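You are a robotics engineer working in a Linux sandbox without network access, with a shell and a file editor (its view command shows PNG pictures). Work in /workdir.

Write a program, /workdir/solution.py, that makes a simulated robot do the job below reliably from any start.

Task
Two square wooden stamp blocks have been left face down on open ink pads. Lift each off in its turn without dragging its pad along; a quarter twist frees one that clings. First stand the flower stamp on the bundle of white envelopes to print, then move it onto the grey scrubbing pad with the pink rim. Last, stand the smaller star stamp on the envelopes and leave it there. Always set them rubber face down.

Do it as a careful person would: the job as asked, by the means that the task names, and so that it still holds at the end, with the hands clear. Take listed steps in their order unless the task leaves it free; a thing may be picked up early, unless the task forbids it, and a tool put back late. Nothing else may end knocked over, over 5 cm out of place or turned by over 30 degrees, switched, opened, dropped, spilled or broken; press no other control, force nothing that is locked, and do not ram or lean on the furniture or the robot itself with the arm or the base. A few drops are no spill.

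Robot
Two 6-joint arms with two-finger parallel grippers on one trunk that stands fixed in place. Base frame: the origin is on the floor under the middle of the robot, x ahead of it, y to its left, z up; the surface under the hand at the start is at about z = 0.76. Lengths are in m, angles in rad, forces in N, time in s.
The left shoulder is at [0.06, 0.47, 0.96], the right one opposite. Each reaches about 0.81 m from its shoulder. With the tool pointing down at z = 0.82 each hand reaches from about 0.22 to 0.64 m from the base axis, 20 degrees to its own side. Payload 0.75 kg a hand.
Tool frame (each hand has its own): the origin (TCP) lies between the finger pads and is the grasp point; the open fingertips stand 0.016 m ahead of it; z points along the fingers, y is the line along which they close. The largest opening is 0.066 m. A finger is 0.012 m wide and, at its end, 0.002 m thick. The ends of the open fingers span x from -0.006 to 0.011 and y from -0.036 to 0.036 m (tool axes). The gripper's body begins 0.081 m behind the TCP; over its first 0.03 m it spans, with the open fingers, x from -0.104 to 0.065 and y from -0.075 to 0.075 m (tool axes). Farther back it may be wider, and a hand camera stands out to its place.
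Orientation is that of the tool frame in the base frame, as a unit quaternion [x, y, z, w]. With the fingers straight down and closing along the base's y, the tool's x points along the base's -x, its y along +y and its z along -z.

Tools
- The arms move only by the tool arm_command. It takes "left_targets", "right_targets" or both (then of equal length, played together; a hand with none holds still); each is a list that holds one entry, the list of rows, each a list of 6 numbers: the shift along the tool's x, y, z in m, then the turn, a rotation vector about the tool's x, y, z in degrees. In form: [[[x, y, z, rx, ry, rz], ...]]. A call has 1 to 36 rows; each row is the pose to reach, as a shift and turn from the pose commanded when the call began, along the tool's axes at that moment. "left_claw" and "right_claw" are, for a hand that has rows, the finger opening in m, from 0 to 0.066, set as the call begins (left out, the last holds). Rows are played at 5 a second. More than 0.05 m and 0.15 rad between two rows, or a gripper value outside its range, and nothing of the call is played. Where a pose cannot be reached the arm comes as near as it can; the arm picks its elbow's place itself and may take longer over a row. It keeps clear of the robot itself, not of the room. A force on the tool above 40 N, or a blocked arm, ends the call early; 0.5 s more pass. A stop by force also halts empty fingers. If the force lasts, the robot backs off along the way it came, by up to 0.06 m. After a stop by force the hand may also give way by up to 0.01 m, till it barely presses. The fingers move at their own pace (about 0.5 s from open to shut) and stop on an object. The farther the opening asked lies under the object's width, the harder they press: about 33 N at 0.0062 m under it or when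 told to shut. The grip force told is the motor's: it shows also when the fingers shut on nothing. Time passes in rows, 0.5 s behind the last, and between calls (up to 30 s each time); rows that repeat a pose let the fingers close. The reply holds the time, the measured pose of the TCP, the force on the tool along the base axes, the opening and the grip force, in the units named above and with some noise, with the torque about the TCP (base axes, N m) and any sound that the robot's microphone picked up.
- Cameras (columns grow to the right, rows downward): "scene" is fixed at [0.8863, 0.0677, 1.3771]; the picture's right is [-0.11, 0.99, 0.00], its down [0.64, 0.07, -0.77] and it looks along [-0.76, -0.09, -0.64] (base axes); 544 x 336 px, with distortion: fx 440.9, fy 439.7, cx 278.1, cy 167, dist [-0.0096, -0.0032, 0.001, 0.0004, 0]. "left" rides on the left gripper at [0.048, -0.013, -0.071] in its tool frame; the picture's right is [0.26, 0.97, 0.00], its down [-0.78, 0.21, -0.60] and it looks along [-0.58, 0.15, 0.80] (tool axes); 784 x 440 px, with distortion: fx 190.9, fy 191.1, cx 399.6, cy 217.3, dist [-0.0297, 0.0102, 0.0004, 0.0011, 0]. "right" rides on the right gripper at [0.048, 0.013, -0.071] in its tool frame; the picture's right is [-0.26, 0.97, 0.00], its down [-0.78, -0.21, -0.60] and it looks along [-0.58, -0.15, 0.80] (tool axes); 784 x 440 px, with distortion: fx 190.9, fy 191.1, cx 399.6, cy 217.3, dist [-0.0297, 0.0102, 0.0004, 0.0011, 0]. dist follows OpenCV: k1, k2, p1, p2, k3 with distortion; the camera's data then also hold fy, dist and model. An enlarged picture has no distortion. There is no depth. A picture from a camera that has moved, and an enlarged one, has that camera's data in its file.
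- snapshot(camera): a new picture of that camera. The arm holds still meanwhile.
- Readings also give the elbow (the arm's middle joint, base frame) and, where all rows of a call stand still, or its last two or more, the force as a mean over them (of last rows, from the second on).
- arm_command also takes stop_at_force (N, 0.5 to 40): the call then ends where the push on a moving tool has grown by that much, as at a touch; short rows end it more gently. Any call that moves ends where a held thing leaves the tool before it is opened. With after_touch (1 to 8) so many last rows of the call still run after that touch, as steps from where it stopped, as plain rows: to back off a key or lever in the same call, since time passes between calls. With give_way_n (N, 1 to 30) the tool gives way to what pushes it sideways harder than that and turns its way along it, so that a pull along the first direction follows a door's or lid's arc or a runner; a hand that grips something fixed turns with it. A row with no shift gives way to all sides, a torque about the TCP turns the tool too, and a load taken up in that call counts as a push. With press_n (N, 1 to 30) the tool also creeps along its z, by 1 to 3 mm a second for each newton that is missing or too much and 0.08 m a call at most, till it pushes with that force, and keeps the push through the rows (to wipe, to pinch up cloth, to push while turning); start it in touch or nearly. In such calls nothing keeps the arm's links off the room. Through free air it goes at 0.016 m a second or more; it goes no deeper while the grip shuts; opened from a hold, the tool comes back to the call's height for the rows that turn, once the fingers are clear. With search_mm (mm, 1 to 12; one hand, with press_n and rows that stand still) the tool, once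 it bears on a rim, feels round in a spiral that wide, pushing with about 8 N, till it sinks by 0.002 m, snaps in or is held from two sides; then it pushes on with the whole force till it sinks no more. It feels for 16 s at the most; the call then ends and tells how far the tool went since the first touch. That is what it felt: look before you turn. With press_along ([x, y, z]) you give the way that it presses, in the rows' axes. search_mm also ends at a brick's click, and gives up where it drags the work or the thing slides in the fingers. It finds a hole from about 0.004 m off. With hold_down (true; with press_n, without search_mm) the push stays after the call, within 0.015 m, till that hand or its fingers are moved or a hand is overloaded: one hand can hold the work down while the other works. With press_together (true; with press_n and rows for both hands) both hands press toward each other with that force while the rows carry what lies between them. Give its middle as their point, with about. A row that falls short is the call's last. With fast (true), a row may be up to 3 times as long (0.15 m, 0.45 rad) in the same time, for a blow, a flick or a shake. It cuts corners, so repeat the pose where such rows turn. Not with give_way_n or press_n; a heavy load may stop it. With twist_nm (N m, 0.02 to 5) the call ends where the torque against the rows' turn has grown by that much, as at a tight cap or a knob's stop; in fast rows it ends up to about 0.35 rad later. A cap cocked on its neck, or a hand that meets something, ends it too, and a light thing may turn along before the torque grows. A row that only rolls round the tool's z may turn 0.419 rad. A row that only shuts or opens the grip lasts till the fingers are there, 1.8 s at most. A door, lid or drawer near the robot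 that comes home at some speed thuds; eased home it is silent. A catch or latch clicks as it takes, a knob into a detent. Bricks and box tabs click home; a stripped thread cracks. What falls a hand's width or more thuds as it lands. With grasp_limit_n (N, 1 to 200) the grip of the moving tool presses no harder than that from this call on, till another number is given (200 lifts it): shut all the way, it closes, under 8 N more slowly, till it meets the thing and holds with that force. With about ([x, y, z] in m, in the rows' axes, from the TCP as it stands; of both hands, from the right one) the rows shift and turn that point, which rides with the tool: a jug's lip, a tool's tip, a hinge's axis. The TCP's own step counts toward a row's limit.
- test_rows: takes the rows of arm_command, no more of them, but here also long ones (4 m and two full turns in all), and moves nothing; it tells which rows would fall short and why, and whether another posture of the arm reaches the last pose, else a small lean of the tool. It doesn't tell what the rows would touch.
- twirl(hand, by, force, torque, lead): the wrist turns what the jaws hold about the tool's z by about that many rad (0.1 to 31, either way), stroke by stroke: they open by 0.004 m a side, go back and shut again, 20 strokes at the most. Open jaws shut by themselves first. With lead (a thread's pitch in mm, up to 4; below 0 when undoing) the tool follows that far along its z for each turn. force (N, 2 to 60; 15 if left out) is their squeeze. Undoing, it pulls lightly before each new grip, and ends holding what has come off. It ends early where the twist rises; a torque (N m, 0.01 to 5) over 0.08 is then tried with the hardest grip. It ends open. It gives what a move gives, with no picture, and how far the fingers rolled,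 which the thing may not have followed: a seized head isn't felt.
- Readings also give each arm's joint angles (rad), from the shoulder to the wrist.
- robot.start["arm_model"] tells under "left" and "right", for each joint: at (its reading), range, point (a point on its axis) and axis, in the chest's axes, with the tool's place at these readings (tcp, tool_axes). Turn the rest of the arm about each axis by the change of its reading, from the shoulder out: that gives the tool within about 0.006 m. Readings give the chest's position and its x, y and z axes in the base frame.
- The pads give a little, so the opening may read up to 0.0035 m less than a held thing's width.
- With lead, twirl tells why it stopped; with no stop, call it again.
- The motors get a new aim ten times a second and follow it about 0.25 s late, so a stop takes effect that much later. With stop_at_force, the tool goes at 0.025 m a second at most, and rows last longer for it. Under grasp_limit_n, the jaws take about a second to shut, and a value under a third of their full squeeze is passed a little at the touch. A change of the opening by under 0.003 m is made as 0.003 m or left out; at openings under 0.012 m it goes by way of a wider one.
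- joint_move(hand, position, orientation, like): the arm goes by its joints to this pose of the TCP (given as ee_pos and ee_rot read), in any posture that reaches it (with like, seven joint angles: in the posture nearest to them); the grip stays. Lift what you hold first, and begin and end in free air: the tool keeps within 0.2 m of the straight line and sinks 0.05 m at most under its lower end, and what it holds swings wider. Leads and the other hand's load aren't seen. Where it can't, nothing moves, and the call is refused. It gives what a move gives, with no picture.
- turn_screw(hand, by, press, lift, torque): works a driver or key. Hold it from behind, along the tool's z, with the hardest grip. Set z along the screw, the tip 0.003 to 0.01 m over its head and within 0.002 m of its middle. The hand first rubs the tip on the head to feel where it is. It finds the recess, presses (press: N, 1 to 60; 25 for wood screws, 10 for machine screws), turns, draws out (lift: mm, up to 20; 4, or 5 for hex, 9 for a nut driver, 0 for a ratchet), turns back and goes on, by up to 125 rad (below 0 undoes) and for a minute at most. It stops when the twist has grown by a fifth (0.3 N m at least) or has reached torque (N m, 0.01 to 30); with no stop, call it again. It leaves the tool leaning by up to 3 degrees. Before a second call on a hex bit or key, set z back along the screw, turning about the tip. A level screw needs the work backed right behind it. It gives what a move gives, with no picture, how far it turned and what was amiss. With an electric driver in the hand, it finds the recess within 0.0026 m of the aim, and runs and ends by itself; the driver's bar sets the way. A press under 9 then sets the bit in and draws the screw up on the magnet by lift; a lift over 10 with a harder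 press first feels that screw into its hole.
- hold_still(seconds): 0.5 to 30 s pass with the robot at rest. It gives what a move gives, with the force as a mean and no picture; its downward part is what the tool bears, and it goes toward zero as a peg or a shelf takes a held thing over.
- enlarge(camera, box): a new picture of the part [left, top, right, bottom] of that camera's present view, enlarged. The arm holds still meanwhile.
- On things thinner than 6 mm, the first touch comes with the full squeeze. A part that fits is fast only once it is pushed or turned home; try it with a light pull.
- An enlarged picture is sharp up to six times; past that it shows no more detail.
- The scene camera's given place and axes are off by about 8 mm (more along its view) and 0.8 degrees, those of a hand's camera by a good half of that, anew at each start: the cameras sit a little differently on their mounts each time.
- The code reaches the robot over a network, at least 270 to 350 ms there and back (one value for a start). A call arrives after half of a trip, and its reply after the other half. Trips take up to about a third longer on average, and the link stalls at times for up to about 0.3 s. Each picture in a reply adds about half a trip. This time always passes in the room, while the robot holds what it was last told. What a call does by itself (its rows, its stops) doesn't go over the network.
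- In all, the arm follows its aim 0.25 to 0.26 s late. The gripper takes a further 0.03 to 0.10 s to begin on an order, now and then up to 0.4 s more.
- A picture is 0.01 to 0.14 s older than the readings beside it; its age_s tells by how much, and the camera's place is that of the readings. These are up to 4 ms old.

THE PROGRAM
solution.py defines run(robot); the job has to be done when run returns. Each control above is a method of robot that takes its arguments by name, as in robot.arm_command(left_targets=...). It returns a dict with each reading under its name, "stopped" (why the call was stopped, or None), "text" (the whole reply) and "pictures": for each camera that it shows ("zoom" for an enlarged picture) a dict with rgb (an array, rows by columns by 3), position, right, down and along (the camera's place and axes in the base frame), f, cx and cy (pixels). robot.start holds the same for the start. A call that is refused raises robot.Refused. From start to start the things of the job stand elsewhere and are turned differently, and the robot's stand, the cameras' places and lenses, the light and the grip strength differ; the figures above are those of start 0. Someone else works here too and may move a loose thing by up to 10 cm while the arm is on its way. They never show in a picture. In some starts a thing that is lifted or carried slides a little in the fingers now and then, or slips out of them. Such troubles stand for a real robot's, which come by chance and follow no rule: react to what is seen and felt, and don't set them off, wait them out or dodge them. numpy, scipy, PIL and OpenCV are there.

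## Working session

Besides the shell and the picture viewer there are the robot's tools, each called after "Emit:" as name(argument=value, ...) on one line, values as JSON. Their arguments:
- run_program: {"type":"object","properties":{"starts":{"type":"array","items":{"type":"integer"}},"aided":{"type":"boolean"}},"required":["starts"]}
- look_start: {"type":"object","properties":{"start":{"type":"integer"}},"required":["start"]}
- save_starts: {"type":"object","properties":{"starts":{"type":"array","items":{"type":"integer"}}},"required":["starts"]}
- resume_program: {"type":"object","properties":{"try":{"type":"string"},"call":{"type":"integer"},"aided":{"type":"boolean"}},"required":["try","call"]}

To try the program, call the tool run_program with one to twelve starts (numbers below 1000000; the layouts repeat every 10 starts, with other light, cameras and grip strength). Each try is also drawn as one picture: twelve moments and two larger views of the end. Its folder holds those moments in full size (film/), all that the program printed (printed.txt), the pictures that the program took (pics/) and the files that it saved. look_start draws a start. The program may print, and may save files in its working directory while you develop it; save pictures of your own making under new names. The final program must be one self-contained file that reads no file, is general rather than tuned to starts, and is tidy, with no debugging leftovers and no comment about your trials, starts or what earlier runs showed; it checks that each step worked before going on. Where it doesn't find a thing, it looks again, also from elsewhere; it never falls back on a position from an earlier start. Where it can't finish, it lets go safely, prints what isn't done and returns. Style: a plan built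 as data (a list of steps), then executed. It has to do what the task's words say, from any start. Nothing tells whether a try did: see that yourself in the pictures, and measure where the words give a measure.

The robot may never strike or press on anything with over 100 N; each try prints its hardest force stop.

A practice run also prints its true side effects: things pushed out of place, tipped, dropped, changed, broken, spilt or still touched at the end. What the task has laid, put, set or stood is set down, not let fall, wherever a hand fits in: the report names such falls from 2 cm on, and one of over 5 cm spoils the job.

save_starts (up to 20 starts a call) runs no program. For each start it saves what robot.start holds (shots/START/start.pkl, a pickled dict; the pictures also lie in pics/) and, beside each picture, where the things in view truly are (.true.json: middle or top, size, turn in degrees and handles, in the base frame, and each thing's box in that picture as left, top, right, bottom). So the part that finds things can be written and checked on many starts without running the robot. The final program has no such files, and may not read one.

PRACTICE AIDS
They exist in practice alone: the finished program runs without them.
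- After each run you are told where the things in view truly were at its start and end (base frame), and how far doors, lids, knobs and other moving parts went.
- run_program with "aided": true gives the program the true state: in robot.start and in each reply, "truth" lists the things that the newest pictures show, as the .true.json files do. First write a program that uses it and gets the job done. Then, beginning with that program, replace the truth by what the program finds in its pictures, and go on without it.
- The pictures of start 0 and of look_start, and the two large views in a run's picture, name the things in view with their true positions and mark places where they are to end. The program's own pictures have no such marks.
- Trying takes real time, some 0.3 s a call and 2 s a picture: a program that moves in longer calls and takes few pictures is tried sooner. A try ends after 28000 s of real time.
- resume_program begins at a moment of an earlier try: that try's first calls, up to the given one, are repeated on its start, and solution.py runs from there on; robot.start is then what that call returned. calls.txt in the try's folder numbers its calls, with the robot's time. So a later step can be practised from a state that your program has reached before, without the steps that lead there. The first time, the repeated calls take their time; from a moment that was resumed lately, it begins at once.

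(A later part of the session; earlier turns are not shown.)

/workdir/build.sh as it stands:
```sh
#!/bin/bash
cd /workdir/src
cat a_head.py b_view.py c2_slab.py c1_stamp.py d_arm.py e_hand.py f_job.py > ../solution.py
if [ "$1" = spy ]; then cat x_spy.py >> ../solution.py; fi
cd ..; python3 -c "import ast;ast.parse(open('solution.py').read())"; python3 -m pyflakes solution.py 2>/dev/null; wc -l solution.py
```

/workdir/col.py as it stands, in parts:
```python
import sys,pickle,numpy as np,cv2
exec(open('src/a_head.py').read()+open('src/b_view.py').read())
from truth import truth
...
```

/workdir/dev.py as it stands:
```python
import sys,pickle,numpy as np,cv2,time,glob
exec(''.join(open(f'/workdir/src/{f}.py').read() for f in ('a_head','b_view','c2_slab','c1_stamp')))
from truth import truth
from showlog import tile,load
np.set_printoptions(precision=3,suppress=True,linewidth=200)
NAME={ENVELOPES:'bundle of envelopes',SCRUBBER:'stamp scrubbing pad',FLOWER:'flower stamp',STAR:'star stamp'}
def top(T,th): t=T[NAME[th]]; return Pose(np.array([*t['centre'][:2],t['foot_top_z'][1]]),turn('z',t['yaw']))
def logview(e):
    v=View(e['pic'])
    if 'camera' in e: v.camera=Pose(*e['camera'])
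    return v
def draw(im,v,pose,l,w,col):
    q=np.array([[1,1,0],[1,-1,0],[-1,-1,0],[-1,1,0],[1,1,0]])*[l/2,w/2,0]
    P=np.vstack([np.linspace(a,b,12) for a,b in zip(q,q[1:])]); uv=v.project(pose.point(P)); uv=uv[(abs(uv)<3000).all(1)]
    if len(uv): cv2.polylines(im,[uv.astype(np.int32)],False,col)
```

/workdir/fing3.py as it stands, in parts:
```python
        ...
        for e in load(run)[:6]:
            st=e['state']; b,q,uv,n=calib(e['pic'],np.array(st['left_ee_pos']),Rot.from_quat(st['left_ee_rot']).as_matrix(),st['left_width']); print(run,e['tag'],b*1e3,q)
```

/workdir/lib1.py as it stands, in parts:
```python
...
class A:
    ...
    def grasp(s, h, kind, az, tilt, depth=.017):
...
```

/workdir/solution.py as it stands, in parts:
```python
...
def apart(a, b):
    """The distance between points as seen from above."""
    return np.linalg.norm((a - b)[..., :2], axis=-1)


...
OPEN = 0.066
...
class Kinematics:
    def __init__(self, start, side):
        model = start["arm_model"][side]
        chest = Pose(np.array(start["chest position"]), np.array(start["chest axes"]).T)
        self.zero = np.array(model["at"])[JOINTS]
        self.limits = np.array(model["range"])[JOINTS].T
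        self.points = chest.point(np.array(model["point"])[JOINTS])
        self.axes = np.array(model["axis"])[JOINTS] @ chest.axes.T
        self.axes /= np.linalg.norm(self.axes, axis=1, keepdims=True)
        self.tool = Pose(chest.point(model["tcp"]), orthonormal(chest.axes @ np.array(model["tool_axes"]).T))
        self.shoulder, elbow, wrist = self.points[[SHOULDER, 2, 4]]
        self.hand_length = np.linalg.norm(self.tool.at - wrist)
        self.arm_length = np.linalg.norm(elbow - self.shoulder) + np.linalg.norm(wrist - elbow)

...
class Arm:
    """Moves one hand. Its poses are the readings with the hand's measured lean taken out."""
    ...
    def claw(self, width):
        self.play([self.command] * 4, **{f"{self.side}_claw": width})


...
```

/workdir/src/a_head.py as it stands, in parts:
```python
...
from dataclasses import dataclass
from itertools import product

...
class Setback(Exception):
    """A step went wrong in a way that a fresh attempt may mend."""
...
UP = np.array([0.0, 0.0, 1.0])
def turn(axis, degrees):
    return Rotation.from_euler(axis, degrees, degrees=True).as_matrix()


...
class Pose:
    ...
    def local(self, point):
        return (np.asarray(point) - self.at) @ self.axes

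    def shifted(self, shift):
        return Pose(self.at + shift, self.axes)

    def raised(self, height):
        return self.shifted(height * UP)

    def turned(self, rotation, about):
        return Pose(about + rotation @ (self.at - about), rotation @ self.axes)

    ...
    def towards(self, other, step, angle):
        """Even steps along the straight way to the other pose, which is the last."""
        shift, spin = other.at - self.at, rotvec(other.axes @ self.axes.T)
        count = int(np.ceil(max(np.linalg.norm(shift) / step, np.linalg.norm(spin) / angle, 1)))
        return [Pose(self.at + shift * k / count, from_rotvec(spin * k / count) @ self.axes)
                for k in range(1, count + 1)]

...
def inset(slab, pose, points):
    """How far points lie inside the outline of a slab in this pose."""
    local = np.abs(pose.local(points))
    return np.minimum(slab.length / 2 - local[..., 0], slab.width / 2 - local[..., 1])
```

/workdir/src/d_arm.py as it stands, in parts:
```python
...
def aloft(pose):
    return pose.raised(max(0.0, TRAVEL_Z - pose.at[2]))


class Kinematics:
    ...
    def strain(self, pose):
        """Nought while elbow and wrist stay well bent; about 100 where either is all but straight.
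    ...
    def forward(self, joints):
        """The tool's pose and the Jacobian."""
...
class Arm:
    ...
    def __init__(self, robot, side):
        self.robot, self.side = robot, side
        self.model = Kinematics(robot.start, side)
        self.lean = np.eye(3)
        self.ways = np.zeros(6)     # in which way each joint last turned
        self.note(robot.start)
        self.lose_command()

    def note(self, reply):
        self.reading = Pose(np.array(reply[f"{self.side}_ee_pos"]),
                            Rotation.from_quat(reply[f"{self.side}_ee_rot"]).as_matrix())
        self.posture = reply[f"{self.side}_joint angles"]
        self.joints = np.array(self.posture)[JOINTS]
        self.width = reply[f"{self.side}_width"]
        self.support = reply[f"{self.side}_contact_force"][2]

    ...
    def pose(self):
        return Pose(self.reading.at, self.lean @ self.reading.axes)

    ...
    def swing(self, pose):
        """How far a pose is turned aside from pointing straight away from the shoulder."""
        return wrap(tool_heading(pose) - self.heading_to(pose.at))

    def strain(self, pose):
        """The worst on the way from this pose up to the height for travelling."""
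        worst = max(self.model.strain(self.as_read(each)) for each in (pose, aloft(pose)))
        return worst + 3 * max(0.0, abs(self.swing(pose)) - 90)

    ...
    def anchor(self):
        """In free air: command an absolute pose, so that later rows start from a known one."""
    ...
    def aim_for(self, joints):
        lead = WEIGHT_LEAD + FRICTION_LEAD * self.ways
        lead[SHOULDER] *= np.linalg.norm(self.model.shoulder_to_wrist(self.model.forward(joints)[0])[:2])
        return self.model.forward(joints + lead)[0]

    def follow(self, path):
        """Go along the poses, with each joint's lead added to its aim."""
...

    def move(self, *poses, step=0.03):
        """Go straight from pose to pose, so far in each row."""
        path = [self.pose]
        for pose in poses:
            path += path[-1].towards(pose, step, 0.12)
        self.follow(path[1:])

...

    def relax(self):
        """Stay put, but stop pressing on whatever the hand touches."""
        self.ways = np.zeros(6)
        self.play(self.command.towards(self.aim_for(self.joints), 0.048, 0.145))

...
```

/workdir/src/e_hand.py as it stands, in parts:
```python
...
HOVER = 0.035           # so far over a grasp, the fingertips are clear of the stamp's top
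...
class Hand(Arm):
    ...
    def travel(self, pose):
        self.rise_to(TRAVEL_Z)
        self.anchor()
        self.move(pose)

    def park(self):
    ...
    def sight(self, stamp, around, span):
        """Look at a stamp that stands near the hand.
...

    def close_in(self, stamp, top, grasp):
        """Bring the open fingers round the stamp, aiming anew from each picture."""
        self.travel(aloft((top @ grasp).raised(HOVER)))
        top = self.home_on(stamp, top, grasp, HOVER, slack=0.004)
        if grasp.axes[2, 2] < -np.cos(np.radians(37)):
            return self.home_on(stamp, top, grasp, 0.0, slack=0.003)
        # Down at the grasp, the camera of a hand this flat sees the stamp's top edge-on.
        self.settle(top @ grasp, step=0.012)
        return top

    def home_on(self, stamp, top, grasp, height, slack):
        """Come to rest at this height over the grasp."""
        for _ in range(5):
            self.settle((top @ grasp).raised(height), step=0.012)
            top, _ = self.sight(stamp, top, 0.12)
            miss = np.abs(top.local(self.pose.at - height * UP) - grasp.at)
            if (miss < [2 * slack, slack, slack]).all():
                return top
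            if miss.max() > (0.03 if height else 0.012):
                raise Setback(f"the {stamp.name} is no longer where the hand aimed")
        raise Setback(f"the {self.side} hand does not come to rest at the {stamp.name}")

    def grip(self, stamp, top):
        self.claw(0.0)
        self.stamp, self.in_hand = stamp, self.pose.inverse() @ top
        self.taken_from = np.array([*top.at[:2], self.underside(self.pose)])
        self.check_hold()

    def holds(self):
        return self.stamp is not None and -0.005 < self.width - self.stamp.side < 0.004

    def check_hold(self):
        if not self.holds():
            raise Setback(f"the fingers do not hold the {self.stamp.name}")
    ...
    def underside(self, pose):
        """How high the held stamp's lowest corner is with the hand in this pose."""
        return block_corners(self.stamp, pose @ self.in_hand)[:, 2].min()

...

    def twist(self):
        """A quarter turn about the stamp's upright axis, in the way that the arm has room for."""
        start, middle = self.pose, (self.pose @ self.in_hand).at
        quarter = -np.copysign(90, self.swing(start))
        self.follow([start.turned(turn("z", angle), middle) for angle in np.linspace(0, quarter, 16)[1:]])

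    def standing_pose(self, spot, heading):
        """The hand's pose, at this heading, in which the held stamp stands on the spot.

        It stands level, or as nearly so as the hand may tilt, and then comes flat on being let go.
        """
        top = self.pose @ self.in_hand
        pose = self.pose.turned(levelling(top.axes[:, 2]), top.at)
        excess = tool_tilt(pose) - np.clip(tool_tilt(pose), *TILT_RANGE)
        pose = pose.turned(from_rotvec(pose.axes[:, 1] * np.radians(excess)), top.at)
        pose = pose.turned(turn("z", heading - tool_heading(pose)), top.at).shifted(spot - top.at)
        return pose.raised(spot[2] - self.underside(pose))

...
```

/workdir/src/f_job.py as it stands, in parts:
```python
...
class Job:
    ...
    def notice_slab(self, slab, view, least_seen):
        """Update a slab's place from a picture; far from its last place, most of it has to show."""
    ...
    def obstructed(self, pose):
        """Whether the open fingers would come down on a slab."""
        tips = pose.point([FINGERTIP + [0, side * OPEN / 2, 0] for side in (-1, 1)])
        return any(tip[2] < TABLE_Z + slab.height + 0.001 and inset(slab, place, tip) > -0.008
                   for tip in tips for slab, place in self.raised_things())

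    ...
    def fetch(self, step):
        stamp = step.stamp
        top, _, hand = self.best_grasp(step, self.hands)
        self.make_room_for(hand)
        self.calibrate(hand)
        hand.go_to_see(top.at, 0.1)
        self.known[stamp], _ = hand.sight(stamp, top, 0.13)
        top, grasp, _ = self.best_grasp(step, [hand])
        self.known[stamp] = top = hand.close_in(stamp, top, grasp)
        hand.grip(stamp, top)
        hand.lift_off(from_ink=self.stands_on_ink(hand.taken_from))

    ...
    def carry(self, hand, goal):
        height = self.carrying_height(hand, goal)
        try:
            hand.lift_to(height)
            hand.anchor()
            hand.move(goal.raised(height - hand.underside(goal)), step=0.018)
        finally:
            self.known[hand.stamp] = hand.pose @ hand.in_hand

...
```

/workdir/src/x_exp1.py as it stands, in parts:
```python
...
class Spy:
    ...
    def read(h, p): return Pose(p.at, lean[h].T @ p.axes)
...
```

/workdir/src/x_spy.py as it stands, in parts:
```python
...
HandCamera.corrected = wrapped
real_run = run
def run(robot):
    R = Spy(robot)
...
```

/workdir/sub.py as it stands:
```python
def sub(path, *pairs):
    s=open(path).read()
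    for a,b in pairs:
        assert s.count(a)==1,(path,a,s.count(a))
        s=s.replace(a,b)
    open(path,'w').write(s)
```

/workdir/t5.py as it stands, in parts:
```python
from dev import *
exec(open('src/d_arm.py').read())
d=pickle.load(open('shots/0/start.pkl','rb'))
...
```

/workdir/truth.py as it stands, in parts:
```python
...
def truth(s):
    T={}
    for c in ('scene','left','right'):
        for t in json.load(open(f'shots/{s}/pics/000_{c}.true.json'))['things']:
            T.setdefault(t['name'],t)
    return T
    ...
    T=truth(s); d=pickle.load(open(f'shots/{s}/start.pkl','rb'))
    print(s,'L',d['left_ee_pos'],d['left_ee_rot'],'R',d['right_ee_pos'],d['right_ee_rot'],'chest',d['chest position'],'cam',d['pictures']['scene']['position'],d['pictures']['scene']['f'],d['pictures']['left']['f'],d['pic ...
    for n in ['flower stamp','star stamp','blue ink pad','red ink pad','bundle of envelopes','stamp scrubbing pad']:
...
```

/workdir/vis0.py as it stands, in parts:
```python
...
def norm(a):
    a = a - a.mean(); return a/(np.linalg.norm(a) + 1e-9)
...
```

```bash
cd /workdir && python3 lg.py 012_start21 15 165 | grep -v "search" | cut -c1-170
```

```text
15 fetch/close_in/travel l [472,170,873] w66 miss[0,0,3]  
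16 fetch/close_in/home_on/settle l [471,170,836] w66 miss[-2,1,1]  
17 fetch/close_in/home_on/settle l [474,170,836] w66 miss[0,1,1]  
18 fetch/close_in/home_on/sight pic12 left  
19 fetch/close_in/home_on/settle l [472,170,799] w66 miss[-1,1,0]  
20 fetch/close_in/home_on/sight pic13 left  
21 fetch/grip/claw l [472,170,799] w45  F[470,172,788] -90/0 b[470,173,768] -90/0 
22 h/lift_off/look_behind_load/look_past_load pic14 left  
23 fetch/lift_off/lift_to/rise_to l [472,170,811] w45 miss[0,0,2]  F[471,172,799] -90/0 
24 h/lift_off/look_behind_load/look_past_load pic15 left  
25 deliver/carry/lift_to/rise_to l [472,170,824] w45 miss[0,1,1]  F[471,172,813] -90/0 
26 deliver/carry l [399,132,825] w0 miss[63,34,2]  F[409,134,772] -82/0 b[472,172,768] -89/0 stopped in row 5 (left hand): the held thing left the tool; the commanded pos
27 recover/release/claw l [399,132,825] w66  
28 recover/rise_to l [401,128,881] w66 miss[2,-4,11]  
31 fetch/go_to_see/travel/anchor joint_move  
32 fetch/go_to_see/travel l [465,105,898] w66 miss[-1,0,-1]  
33 fetch/sight pic18 left  
34 fetch/close_in/travel l [408,134,872] w66 miss[-1,2,2]  
35 fetch/close_in/home_on/settle l [409,132,818] w66 miss[0,0,-1]  
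36 fetch/close_in/home_on/sight pic19 left  
37 fetch/close_in/home_on/settle l [410,126,790] w66 miss[2,-1,6]  E[312,121,767] 70/0 
38 fetch/close_in/home_on/settle l [410,126,790] w66 miss[3,-1,10]  
39 fetch/close_in/home_on/settle l [411,126,790] w66 miss[4,-3,14]  
40 fetch/close_in/home_on/settle l [411,126,790] w66 miss[5,-4,19]  F[411,133,772] -83/0 
41 fetch/close_in/home_on/sight pic20 left  
42 fetch/close_in/home_on/settle l [411,125,790] w66 miss[0,-2,6]  
43 fetch/close_in/home_on/settle l [412,124,790] w66 miss[1,-3,10]  E[313,120,768] 70/2 
44 fetch/close_in/home_on/settle l [412,124,790] w66 miss[1,-5,14]  E[313,120,767] 70/0 
45 fetch/close_in/home_on/settle l [412,124,790] w66 miss[3,-6,18]  F[412,133,772] -85/0 E[314,119,769] 70/3 
46 fetch/close_in/home_on/sight pic21 left  
47 fetch/close_in/home_on/settle l [413,123,790] w66 miss[1,-2,6]  E[314,119,767] 70/0 
48 fetch/close_in/home_on/settle l [413,123,790] w66 miss[1,-4,10]  
49 fetch/close_in/home_on/settle l [413,123,790] w66 miss[2,-6,14]  
50 fetch/close_in/home_on/settle l [413,123,790] w66 miss[3,-8,18]  
51 fetch/close_in/home_on/sight pic22 left  
52 fetch/close_in/home_on/settle l [413,124,790] w66 miss[0,-2,6]  
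53 fetch/close_in/home_on/settle l [413,123,790] w66 miss[1,-4,10]  
54 fetch/close_in/home_on/settle l [413,123,790] w66 miss[2,-6,14]  
55 fetch/close_in/home_on/settle l [414,123,790] w66 miss[2,-7,18]  E[316,120,767] 70/0 
56 fetch/close_in/home_on/sight pic23 left  
57 fetch/close_in/home_on/settle l [414,123,790] w66 miss[1,-2,6]  
58 fetch/close_in/home_on/settle l [414,123,790] w66 miss[2,-4,10]  
59 fetch/close_in/home_on/settle l [414,123,790] w66 miss[3,-6,14]  
60 fetch/close_in/home_on/settle l [414,123,790] w66 miss[3,-8,18]  F[414,132,772] -86/0 
61 fetch/close_in/home_on/sight pic24 left  
62 recover/rise_to l [416,125,872] w66 miss[2,2,3]  
65 fetch/go_to_see/travel l [464,110,901] w66 miss[0,1,0]  
66 fetch/sight pic27 left  
67 fetch/close_in/travel l [415,135,872] w66 miss[-1,1,2]  
68 fetch/close_in/home_on/settle l [414,135,820] w66 miss[-2,1,0]  
69 fetch/close_in/home_on/settle l [416,134,819] w66 miss[-2,0,-1]  
70 fetch/close_in/home_on/sight pic28 left  
71 fetch/close_in/home_on/settle l [415,129,783] w66 miss[-2,-1,-2]  
72 fetch/close_in/home_on/sight pic29 left  
73 fetch/grip/claw l [414,129,783] w45  
74 h/lift_off/look_behind_load/look_past_load pic30 left  
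75 fetch/lift_off/lift_to/rise_to l [413,128,793] w45 miss[-1,-1,1]  F[412,131,782] -87/0 
76 h/lift_off/look_behind_load/look_past_load pic31 left  
77 deliver/carry/lift_to/rise_to l [412,128,823] w45 miss[-1,0,1]  F[412,131,812] -87/0 
78 deliver/carry l [340,98,822] w45 miss[-1,1,0]  F[340,102,810] -113/0 
79 deliver/look_past_load pic32 left  
80 deliver/carry l [305,103,823] w45 miss[-1,2,1]  F[304,107,812] -109/0 
81 deliver/look_past_load pic33 left  
82 deliver/touch_down/settle l [309,98,804] w45 miss[-1,0,0] Fz4  F[308,103,793] -110/1 
83 deliver/touch_down l [310,97,797] w45 miss[1,-1,5] Fz15  F[310,101,786] -110/0 
84 deliver/touch_down/relax l [310,97,797] w45 Fz-4  
85 deliver/release/claw l [310,97,797] w66  
86 deliver/check_standing/rise_to l [311,98,870] w66 miss[0,1,0]  
87 deliver/check_standing/sight pic34 left  
90 fetch/make_room_for/park/travel l [319,334,1022] w66 miss[-1,4,2]  
91 fetch/calibrate pic37 right  
92 fetch/go_to_see/travel r [330,79,889] w66 miss[-1,0,-11]  
93 fetch/sight pic38 right  
94 fetch/close_in/travel r [303,107,864] w66 miss[-3,-1,-6]  F[344,178,786] -111/0 
95 fetch/close_in/home_on/settle r [302,106,830] w66 miss[-4,-1,-7]  
96 fetch/close_in/home_on/settle r [308,108,838] w66 miss[0,-1,-5]  
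97 fetch/close_in/home_on/settle r [305,107,836] w66 miss[-1,-1,-6]  
98 fetch/close_in/home_on/sight pic39 right  
99 tch/close_in/home_on/sight/enlarge/enlarge pic40 right zoom  
100 recover/rise_to r [304,107,863] w66 miss[-2,-1,-7]  
101 recover/rise_to r [304,106,867] w66 miss[-1,-2,-7]  
106 fetch/make_room_for/park/travel r [317,-330,1016] w66 miss[-3,0,-4]  
107 fetch/go_to_see/travel l [391,157,897] w66 miss[0,3,-2]  
108 fetch/sight pic45 left  
109 fetch/close_in/travel l [349,180,872] w66 miss[1,2,2]  
110 fetch/close_in/home_on/settle l [348,179,834] w66 miss[-1,1,0]  
111 fetch/close_in/home_on/sight pic46 left  
112 fetch/close_in/home_on/settle l [348,174,833] w66 miss[1,0,0]  
113 fetch/close_in/home_on/sight pic47 left  
114 fetch/close_in/home_on/settle l [346,174,798] w66 miss[-2,-1,-1]  
115 fetch/close_in/home_on/sight pic48 left  
116 fetch/grip/claw l [345,174,796] w45  
117 h/lift_off/look_behind_load/look_past_load pic49 left  
118 fetch/lift_off/lift_to/rise_to l [345,174,807] w45 miss[0,-1,1]  F[345,177,797] -111/0 
119 h/lift_off/look_behind_load/look_past_load pic50 left  
120 deliver/carry/lift_to/rise_to l [345,174,822] w45 miss[-1,1,1]  F[344,177,812] -112/0 
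121 deliver/carry l [341,94,822] w45 miss[1,-1,1]  F[341,97,812] -112/0 
122 deliver/look_past_load pic51 left  
123 deliver/carry l [310,101,822] w45 miss[1,-1,1]  F[310,104,812] -110/0 
124 deliver/look_past_load pic52 left  
125 deliver/touch_down/settle l [308,100,803] w45 miss[-1,1,-1] Fz4  F[308,104,792] -110/1 
126 deliver/touch_down l [308,100,797] w45 miss[-1,1,5] Fz12  F[308,104,786] -110/0 
127 deliver/touch_down/relax l [308,100,797] w45 Fz-7  
128 deliver/release/claw l [308,100,797] w66  
129 deliver/check_standing/rise_to l [307,101,872] w66 miss[0,1,2]  
130 deliver/check_standing/sight pic53 left  
133 fetch/make_room_for/park/travel l [320,329,1020] w66 miss[0,-1,0]  
134 fetch/go_to_see/travel r [330,89,892] w66 miss[-2,-2,-10]  
135 fetch/sight pic56 right  
136 fetch/close_in/travel r [300,109,861] w66 miss[-4,-2,-9]  
137 fetch/close_in/home_on/settle r [299,109,829] w66 miss[-4,-3,-8]  
138 fetch/close_in/home_on/settle r [305,110,834] w66 miss[0,-3,-9]  
139 fetch/close_in/home_on/settle r [303,112,840] w66 miss[-1,-2,-5]  
140 fetch/close_in/home_on/settle r [302,112,839] w66 miss[-2,-1,-4]  
141 fetch/close_in/home_on/sight pic57 right  
142 fetch/close_in/home_on/settle r [300,110,796] w66 miss[-4,-3,-7]  
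143 fetch/close_in/home_on/settle r [304,113,805] w66 miss[-1,-1,-3]  
144 fetch/close_in/home_on/sight pic58 right  
145 fetch/grip/claw r [305,113,806] w45  
146 h/lift_off/look_behind_load/look_past_load pic59 right  
147 fetch/lift_off/lift_to/rise_to r [305,112,811] w45 miss[0,-1,-5]  F[307,103,791] -110/1 
148 fetch/lift_off/lift_to/rise_to r [305,111,812] w45 miss[-1,-2,-8]  
149 fetch/lift_off/lift_to/rise_to r [304,112,817] w45 miss[-1,-2,-6]  F[306,103,798] -110/1 
150 h/lift_off/look_behind_load/look_past_load pic60 right  
151 deliver/carry/lift_to/rise_to r [304,110,821] w45 miss[-1,-1,-8]  F[305,101,802] -111/2 
152 deliver/carry/lift_to/rise_to r [304,110,825] w45 miss[-1,-2,-8]  F[305,101,806] -111/2 
153 deliver/carry/lift_to/rise_to r [304,110,829] w45 miss[-1,-1,-8]  F[305,101,810] -111/2 
154 deliver/carry r [357,-145,819] w45 miss[-5,-2,-9]  F[356,-152,799] -136/3 
155 deliver/look_past_load pic61 right  
156 deliver/carry/lift_to/rise_to r [354,-148,822] w45 miss[-3,-3,-7]  F[353,-155,802] -136/2 
157 deliver/carry/lift_to/rise_to r [354,-148,825] w45 miss[-3,-3,-8]  F[353,-156,805] -136/2 
158 deliver/carry/lift_to/rise_to r [354,-148,829] w45 miss[-3,-3,-8]  F[353,-155,809] -136/2 
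159 deliver/carry r [334,-136,822] w45 miss[-5,-2,-6]  F[333,-143,802] -132/3 
160 deliver/look_past_load pic62 right  
161 deliver/touch_down/settle r [326,-139,806] w45 miss[-3,1,-4] Fz8  F[325,-147,787] -132/1 
162 deliver/touch_down/settle r [328,-141,807] w45 miss[-3,-1,-6] Fz-5  F[328,-149,787] -132/1 
163 deliver/touch_down r [330,-136,804] w45 miss[1,3,6] Fz23  F[330,-145,786] -133/0 P[330,-144,767] -142/0 
164 deliver/touch_down/relax r [330,-136,805] w45 Fz9  
165 deliver/release/claw r [330,-136,804] w66  
```

```bash
cd /workdir && python3 - <<'EOF'
from sub import sub
sub('src/a_head.py',('from itertools import product','from itertools import product, takewhile'))
s=open('src/d_arm.py').read()
a=s.index('    def move(self'); b=s.index('    def relax(')
s=s[:a]+'''    def move(self, pose, step):
        """Go straight to a pose, so far in each row."""
        self.follow(self.pose.towards(pose, step, 0.12))

    def glide(self, pose, step):
        """A move through free air, from which the arm learns how low it hangs."""
        self.move(pose, step)
        if self.command_known:
            self.droop += 0.6 * np.clip(pose.at[2] - self.pose.at[2], -0.012, 0.012)

    def settle(self, pose, step, tolerance=0.002):
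        """Go to a pose and take out what the soft joints leave over, without bearing down on anything."""
        correction = np.zeros(3)
        for _ in range(4):
            self.move(pose.shifted(correction), step)
            miss = pose.at - self.pose.at
            held_up = miss[2] < -0.004 and correction[2] < -0.002
            if held_up or np.linalg.norm(miss * [1, 1, 0.6]) < tolerance:
                return
            correction = np.clip(correction + 0.7 * miss, [-0.008, -0.008, -0.003], 0.008)

    def rise_to(self, z, step=0.015):
        """Go straight up until the hand is at least about this high."""
        goal = self.pose.raised(z - self.pose.at[2])
        for extra in (0.0, 0.002, 0.005, 0.01):
            if self.pose.at[2] > z - 0.003:
                return
            self.glide(goal.raised(extra), step)

'''+s[b:]
open('src/d_arm.py','w').write(s)
sub('src/d_arm.py',
("        self.note(robot.start)\n","        self.droop = 0.0            # how much lower the hand hangs than the leads allow for\n        self.note(robot.start)\n"),
("return self.model.forward(joints + lead)[0]","return self.model.forward(joints + lead)[0].raised(self.droop)"))
s=open('src/e_hand.py').read()
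a=s.index('    def close_in('); b=s.index('    def grip(')
s=s[:a]+'''    def close_in(self, stamp, top, grasp):
        """Bring the open fingers round the stamp, aiming anew from each picture."""
        self.travel(aloft((top @ grasp).raised(HOVER)))
        self.settle((top @ grasp).raised(HOVER), step=0.012)
        top = self.home_on(stamp, top, grasp, HOVER, slack=0.004)
        height = self.descend(top @ grasp)
        sees_top = grasp.axes[2, 2] < -np.cos(np.radians(37))   # a flatter hand now sees it edge-on
        return self.home_on(stamp, top, grasp, height, slack=0.003) if sees_top else top

    def descend(self, pose):
        """Go down to a pose; gives how far above it the hand stays because a finger meets a slab's edge."""
        self.settle(pose, step=0.012)
        short = self.pose.at[2] - pose.at[2]
        if short < 0.004:
            return 0.0
        if short > 0.01:
            raise Setback("the fingers come down on something")
        self.settle(pose.raised(short + 0.002), step=0.012)
        return short + 0.002

    def home_on(self, stamp, top, grasp, height, slack):
        """Look and correct until the hand stands at this height over the grasp."""
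        for _ in range(5):
            top, _ = self.sight(stamp, top, 0.12)
            miss = np.abs(top.local(self.pose.at - height * UP) - grasp.at)
            if (miss < [2 * slack, slack, slack]).all():
                return top
            if miss.max() > (0.03 if height >= HOVER else 0.012):
                raise Setback(f"the {stamp.name} is no longer where the hand aimed")
            self.settle((top @ grasp).raised(height), step=0.012)
        raise Setback(f"the {self.side} hand does not come to rest at the {stamp.name}")

'''+s[b:]
a=s.index('    def twist('); b=s.index('    def standing_pose(')
s=s[:a]+'''    def twist(self):
        """A quarter turn about the stamp's upright axis, and back in case the pad has turned with it."""
        start, middle = self.pose, (self.pose @ self.in_hand).at
        angles = np.linspace(0, -np.copysign(90, self.swing(start)), 16)[1:]
        sweep = (start.turned(turn("z", angle), middle) for angle in angles)
        way_out = [start, *takewhile(lambda pose: self.strain(pose) < 100, sweep)]
        self.follow(way_out + way_out[::-1])

'''+s[b:]
open('src/e_hand.py','w').write(s)
sub('src/e_hand.py',("        self.anchor()\n        self.move(pose)\n","        self.anchor()\n        self.glide(pose, step=0.03)\n"))
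sub('src/f_job.py',
("hand.move(goal.raised(height - hand.underside(goal)), step=0.018)","hand.glide(goal.raised(height - hand.underside(goal)), step=0.018)"),
("inset(slab, place, tip) > -0.008","inset(slab, place, tip) > -0.015"),
('''        self.known[stamp], _ = hand.sight(stamp, top, 0.13)
''','''        self.known[stamp], view = hand.sight(stamp, top, 0.13)
        self.notice_slab(step.onto, view, least_seen=0.5)
'''))
sub('src/x_spy.py',("real_run = run\n","""import os
FORCE = []
if FORCE:
    _pca = pad_came_along
    def pad_came_along(b, a, t):
        r = _pca(b, a, t); FORCE[0] += 1
        return r or FORCE[0] in (1, 3)
real_run = run
"""))
EOF
./build.sh spy; sed -i 's/^FORCE = \[\]/FORCE = [0]/' solution.py
```

```text
1362 solution.py
```

Emit:
run_program(starts=[21,29], aided=true)

```text
start 21: the program ran to its end; ended at 183 s after 115 calls; force stops 0; side effects: none; picture: runs/013_start21/film.png
truly, at the start (base frame, m): flower stamp middle [0.47, 0.17, 0.787], turned -90.0 degrees; bundle of envelopes middle [0.311, 0.123, 0.767], turned 71.0 degrees; stamp scrubbing pad middle [0.328, -0.147, 0.767], turned -142.0 degrees; star stamp middle [0.48, 0.04, 0.787], turned -90.0 degrees; blue ink pad middle [0.47, 0.17, 0.768], turned -90.0 degrees; red ink pad middle [0.48, 0.04, 0.768], turned -90.0 degrees; white card with a blue corner middle [0.589, 0.276, 0.761], its own corners [[0.52, 0.331, 0.76], [0.519, 0.223, 0.76], [0.659, 0.222, 0.76], [0.659, 0.33, 0.76]], 100% lying open; blending tool for blue ink middle [0.603, 0.194, 0.773], turned -84.0 degrees; blue foam pad middle [0.642, 0.199, 0.779], turned -84.0 degrees; ink roller middle [0.567, -0.17, 0.767], turned -90.0 degrees
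truly, at the end (base frame, m): flower stamp middle [0.334, -0.145, 0.786], turned -132.0 degrees; bundle of envelopes middle [0.312, 0.122, 0.767], turned 71.0 degrees; stamp scrubbing pad middle [0.328, -0.147, 0.767], turned -142.0 degrees; star stamp middle [0.316, 0.135, 0.786], turned -139.0 degrees; embosser lever middle [0.567, -0.49, 0.875], turned to -0.0 degrees (shut 0.0, open 33.0); blue ink pad middle [0.472, 0.173, 0.768], turned -91.0 degrees; white card with a blue corner middle [0.589, 0.276, 0.761], its own corners [[0.52, 0.331, 0.76], [0.519, 0.223, 0.76], [0.659, 0.222, 0.76], [0.659, 0.33, 0.76]], 100% lying open; craft heat tool middle [0.596, -0.285, 0.785], turned -90.0 degrees; ink roller middle [0.567, -0.17, 0.767], turned -90.0 degrees; heat tool switch middle [0.655, -0.286, 0.815], turned to -12.0 degrees (shut -12.0, open 12.0); seal embosser middle [0.587, -0.49, 0.803], turned -90.0 degrees; embosser die middle [0.61, -0.49, 0.783], slid to -0.0 (shut 0.0, open 0.008); blending tool for blue ink middle [0.603, 0.194, 0.773], turned -84.0 degrees; red ink pad middle [0.48, 0.041, 0.768], turned -89.0 degrees; rubber roller middle [0.635, -0.17, 0.776], turned to 1.8 degrees (shut 0.0, open 360.0)
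truly, parts that move: embosser lever turns from 0 (shut) to 33 (open) degrees: -0 at the start, -0 to -0 on the way, -0 at the end; heat tool switch turns from -12 (shut) to 12 (open) degrees: -12 at the start, -12 to -12 on the way, -12 at the end; rubber roller turns from 0 (shut) to 360 (open) degrees: 1.8 at the start, 1.8 to 1.8 on the way, 1.8 at the end; embosser die slides from 0 (shut) to 8 (open) mm: -0 at the start, -0 to -0 on the way, -0 at the end
Done: both stamps stand where they should.

start 29: the program ran to its end; ended at 164 s after 102 calls; force stops 0; side effects: none; picture: runs/013_start29/film.png
truly, at the start (base frame, m): flower stamp middle [0.47, 0.07, 0.787], turned -90.0 degrees; bundle of envelopes middle [0.35, 0.096, 0.767], turned 88.0 degrees; stamp scrubbing pad middle [0.302, -0.192, 0.767], turned -51.0 degrees; star stamp middle [0.48, -0.06, 0.787], turned -90.0 degrees; red ink pad middle [0.48, -0.06, 0.768], turned -90.0 degrees; ink roller middle [0.567, -0.27, 0.767], turned -90.0 degrees; blue ink pad middle [0.47, 0.07, 0.768], turned -90.0 degrees; rubber roller middle [0.635, -0.27, 0.776], turned to 1.8 degrees (shut 0.0, open 360.0); craft heat tool middle [0.596, -0.385, 0.785], turned -90.0 degrees; white card with a blue corner middle [0.589, 0.177, 0.761], its own corners [[0.52, 0.231, 0.76], [0.519, 0.123, 0.76], [0.659, 0.122, 0.76], [0.659, 0.23, 0.76]], 100% lying open; heat tool switch middle [0.655, -0.386, 0.815], turned to -12.0 degrees (shut -12.0, open 12.0); blending tool for blue ink middle [0.603, 0.094, 0.773], turned -84.0 degrees; blue foam pad middle [0.642, 0.099, 0.779], turned -84.0 degrees
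truly, at the end (base frame, m): flower stamp middle [0.301, -0.196, 0.786], turned -40.0 degrees; bundle of envelopes middle [0.351, 0.096, 0.767], turned 88.0 degrees; stamp scrubbing pad middle [0.304, -0.191, 0.767], turned -51.0 degrees; star stamp middle [0.352, 0.103, 0.786], turned -115.0 degrees; ink roller middle [0.567, -0.27, 0.767], turned -90.0 degrees; craft heat tool middle [0.596, -0.385, 0.785], turned -90.0 degrees; embosser lever middle [0.568, -0.59, 0.875], turned to -0.0 degrees (shut 0.0, open 33.0); blue ink pad middle [0.469, 0.071, 0.768], turned -90.0 degrees; heat tool switch middle [0.655, -0.386, 0.815], turned to -12.0 degrees (shut -12.0, open 12.0); red ink pad middle [0.476, -0.066, 0.768], turned -90.0 degrees; rubber roller middle [0.635, -0.27, 0.776], turned to 1.8 degrees (shut 0.0, open 360.0); white card with a blue corner middle [0.589, 0.177, 0.761], its own corners [[0.52, 0.231, 0.76], [0.519, 0.123, 0.76], [0.659, 0.122, 0.76], [0.659, 0.23, 0.76]], 100% lying open; blank white card middle [0.575, 0.525, 0.761], its own corners [[0.502, 0.575, 0.76], [0.508, 0.467, 0.76], [0.648, 0.475, 0.76], [0.642, 0.583, 0.76]], 100% lying open; blue ink pad lid middle [0.684, 0.351, 0.767], turned -64.0 degrees
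truly, parts that move: rubber roller turns from 0 (shut) to 360 (open) degrees: 1.8 at the start, 1.8 to 1.8 on the way, 1.8 at the end; heat tool switch turns from -12 (shut) to 12 (open) degrees: -12 at the start, -12 to -12 on the way, -12 at the end; embosser lever turns from 0 (shut) to 33 (open) degrees: -0 at the start, -0 to -0 on the way, -0 at the end
Done: both stamps stand where they should.
```

```bash
cd /workdir && for r in 013_start21 013_start29; do python3 lg.py $r | grep -E "lift_off|grip| r \[" | grep -v pic | cut -c1-150 | head -44; echo; done
```

```text
7 fetch/make_room_for/park/travel/glide r [318,-331,1017] w66 miss[-2,-1,-3]  
26 fetch/grip/claw l [471,168,798] w45  
28 fetch/lift_off/lift_to/rise_to/glide l [471,168,810] w45 miss[0,0,1]  F[470,170,799] -90/0 
30 fetch/lift_off/set_back/touch_down/settle l [472,167,808] w45 miss[1,-1,0] Fz4  F[471,169,797] -90/0 
31 fetch/lift_off/set_back/touch_down l [471,167,798] w45 miss[0,-1,3] Fz13  F[470,169,788] -90/0 
32 fetch/lift_off/set_back/touch_down/relax l [471,167,798] w45 Fz-1  
33 fetch/lift_off/twist l [474,166,801] w45 miss[3,-1,2]  F[474,168,788] -90/1 b[472,173,768] -91/0 
35 fetch/lift_off/lift_to/rise_to/glide l [474,166,810] w45 miss[0,0,-1]  F[474,168,797] -90/1 
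52 fetch/go_to_see/travel/glide r [326,84,900] w66 miss[1,-1,0]  
54 fetch/close_in/travel/glide r [297,112,870] w66 miss[-1,-3,0]  
55 fetch/close_in/settle r [297,114,836] w66 miss[-1,0,-1]  
57 fetch/close_in/descend/settle r [299,114,801] w66 miss[0,-3,-1]  
58 fetch/close_in/descend/settle r [300,118,803] w66 miss[1,0,0]  
60 fetch/grip/claw r [301,118,803] w45  
62 fetch/lift_off/lift_to/rise_to/glide r [304,117,813] w45 miss[2,-1,1]  F[305,106,796] -109/0 
64 deliver/carry/lift_to/rise_to/glide r [305,116,829] w45 miss[1,-1,2]  F[306,106,812] -109/0 
65 deliver/carry/glide r [362,-141,825] w45 miss[-1,1,-2]  F[360,-150,810] -135/1 
67 deliver/carry/glide r [344,-131,826] w45 miss[0,-1,-1]  F[342,-140,810] -133/1 
69 deliver/touch_down/settle r [335,-136,811] w45 miss[0,0,2] Fz6  F[334,-145,794] -132/5 
70 deliver/touch_down r [336,-135,804] w45 miss[1,1,7] Fz11  F[334,-144,787] -132/2 
71 deliver/touch_down/relax r [335,-136,803] w45 Fz-4  
72 deliver/release/claw r [335,-136,803] w66  F[334,-145,786] -132/0 
73 deliver/check_standing/rise_to/glide r [335,-136,871] w66 miss[0,0,1]  
77 fetch/make_room_for/park/travel/glide r [322,-332,1021] w66 miss[2,-2,1]  
87 fetch/grip/claw l [480,36,805] w37  
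89 fetch/lift_off/lift_to/rise_to/glide l [479,36,818] w37 miss[0,0,2]  S[480,40,801] -90/0 
91 fetch/lift_off/set_back/touch_down/settle l [479,35,815] w37 miss[0,-1,0] Fz2  S[480,39,797] -90/0 
92 fetch/lift_off/set_back/touch_down l [478,37,805] w37 miss[-1,0,2] Fz9  S[479,41,788] -90/0 
93 fetch/lift_off/set_back/touch_down l [480,35,805] w37 miss[0,-1,6] Fz8  S[480,39,788] -90/1 r[482,40,768] -90/0 
94 fetch/lift_off/set_back/touch_down/relax l [480,36,805] w37 Fz-1  
95 fetch/lift_off/twist l [479,37,805] w37 miss[-1,1,0]  S[480,41,788] -90/0 r[480,42,768] -89/0 
97 fetch/lift_off/lift_to/rise_to/glide l [479,36,819] w37 miss[0,-1,3]  S[479,40,802] -90/1 

7 fetch/make_room_for/park/travel/glide r [320,-331,1019] w66 miss[0,-1,-1]  
18 fetch/grip/claw l [469,66,800] w45  
20 fetch/lift_off/lift_to/rise_to/glide l [469,67,810] w45 miss[0,1,-1]  F[470,70,797] -90/0 
22 fetch/lift_off/set_back/touch_down/settle l [470,67,811] w45 miss[1,0,2] Fz-8  
23 fetch/lift_off/set_back/touch_down l [470,66,801] w45 miss[2,-1,3] Fz12  F[471,70,787] -90/0 
24 fetch/lift_off/set_back/touch_down/relax l [470,66,801] w45 Fz-2  
25 fetch/lift_off/twist l [471,67,801] w45 miss[1,1,0]  
27 fetch/lift_off/lift_to/rise_to/glide l [471,68,810] w45 miss[-1,1,-1]  F[471,72,797] -90/1 
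43 fetch/go_to_see/travel/glide r [334,59,902] w66 miss[-3,-2,0]  
45 fetch/close_in/travel/glide r [347,76,870] w66 miss[-1,-2,0]  
46 fetch/close_in/settle r [348,75,835] w66 miss[0,-2,-2]  
47 fetch/close_in/settle r [346,77,835] w66 miss[-1,-3,-2]  
49 fetch/close_in/descend/settle r [346,77,801] w66 miss[-1,-1,-1]  
50 fetch/close_in/descend/settle r [348,76,800] w66 miss[0,-4,-3]  
51 fetch/close_in/descend/settle r [347,77,802] w66 miss[0,-4,-2]  
53 fetch/grip/claw r [347,78,803] w45  
55 fetch/lift_off/lift_to/rise_to/glide r [347,76,812] w45 miss[0,-2,0]  F[347,71,795] -29/0 
57 deliver/carry/lift_to/rise_to/glide r [347,76,825] w45 miss[0,-1,-2]  F[347,70,808] -29/0 
58 deliver/carry/glide r [298,-198,826] w45 miss[-2,0,-1]  F[298,-202,809] -25/2 
60 deliver/touch_down/settle r [300,-192,813] w45 miss[0,0,2] Fz3  F[299,-196,797] -39/1 
61 deliver/touch_down r [301,-192,802] w45 miss[0,0,3] Fz8  F[300,-197,786] -40/0 
62 deliver/touch_down r [302,-191,802] w45 miss[1,1,7] Fz17  P[304,-191,767] -51/0 
63 deliver/touch_down/relax r [302,-191,802] w45 Fz-3  
64 deliver/release/claw r [302,-191,802] w66  
65 deliver/check_standing/rise_to/glide r [301,-193,869] w66 miss[-1,-2,-1]  
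69 fetch/go_to_see/travel/glide r [472,-62,906] w66 miss[-1,0,4]  
71 fetch/close_in/travel/glide r [479,-58,871] w66 miss[-1,-2,1]  
72 fetch/close_in/settle r [479,-58,840] w66 miss[-1,-3,1]  
73 fetch/close_in/settle r [478,-56,839] w66 miss[-2,-2,0]  
75 fetch/close_in/descend/settle r [477,-57,804] w66 miss[0,0,1]  
77 fetch/grip/claw r [476,-57,802] w37  S[477,-60,787] -90/0 r[477,-60,768] -90/0 
79 fetch/lift_off/lift_to/rise_to/glide r [474,-58,810] w37 miss[-2,-1,-2]  S[475,-61,796] -90/0 
81 fetch/lift_off/set_back/touch_down/settle r [474,-58,810] w37 miss[-1,-1,-1] Fz-9  
82 fetch/lift_off/set_back/touch_down r [473,-59,802] w37 miss[-2,-1,3] Fz7  S[473,-62,788] -90/0 
83 fetch/lift_off/set_back/touch_down/relax r [473,-59,802] w37 Fz-3  
84 fetch/lift_off/twist r [472,-61,802] w37 miss[-1,-2,0]  S[473,-64,788] -90/0 r[476,-66,768] -90/0 
86 fetch/lift_off/lift_to/rise_to/glide r [472,-62,812] w37 miss[0,-1,1]  S[472,-65,798] -89/1 
88 deliver/carry/lift_to/rise_to/glide r [472,-64,826] w37 miss[0,-2,-1]  S[472,-67,811] -89/1 
89 deliver/carry/glide r [360,107,825] w37 miss[-1,-2,-2]  S[361,102,807] -116/1 
91 deliver/touch_down/settle r [350,107,811] w37 miss[-1,-1,3] Fz5  S[352,102,794] -115/2 
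92 deliver/touch_down r [350,109,804] w37 miss[-1,0,7] Fz9  S[352,104,786] -115/1 
93 deliver/touch_down/relax r [350,108,804] w37 Fz-3  
94 deliver/release/claw r [349,106,801] w66  
95 deliver/check_standing/rise_to/glide r [348,103,870] w66 miss[-1,-3,0]  
```

```bash
cd /workdir && cat > src/x_drop.py <<'EOF'

_glide = Arm.glide
_rng = []; _dropped = set()
def glide(self, pose, step):
    if not _rng: _rng.append(np.random.default_rng(int(abs(self.robot.start['chest position'][2] + self.robot.start['left_ee_pos'][0]*3 + self.robot.start['right_ee_pos'][1]*7) * 1e5)))
    f = sys._getframe(1); far = apart(pose.at, self.pose.at)
    if f.f_code.co_name == 'carry' and far > 0.11:
        leg = sys._getframe(2).f_locals.get('step')
        if leg is not None and leg not in _dropped:
            _dropped.add(leg); r = _rng[0]
            d = r.uniform(0.035, 0.065) if r.random() < 0.6 else far - r.uniform(0.05, 0.08)
            self.move(self.pose.shifted((pose.at - self.pose.at) * d / far), step)
            self.claw(OPEN); self.claw(0.0)
            t = self.robot.truth.get(self.stamp.name); print('DROP', self.stamp.name[:4], np.round(t['centre'], 3), t['yaw'], t.get('tilt', 0))
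            raise Setback('dropped')
    return _glide(self, pose, step)
Arm.glide = glide
_print = print
def print(*a): _print(*[str(x).replace('Trying to stand the ', '')[:110] for x in a])
EOF
./build.sh spy; cat src/x_drop.py >> solution.py
```

```text
1362 solution.py
```

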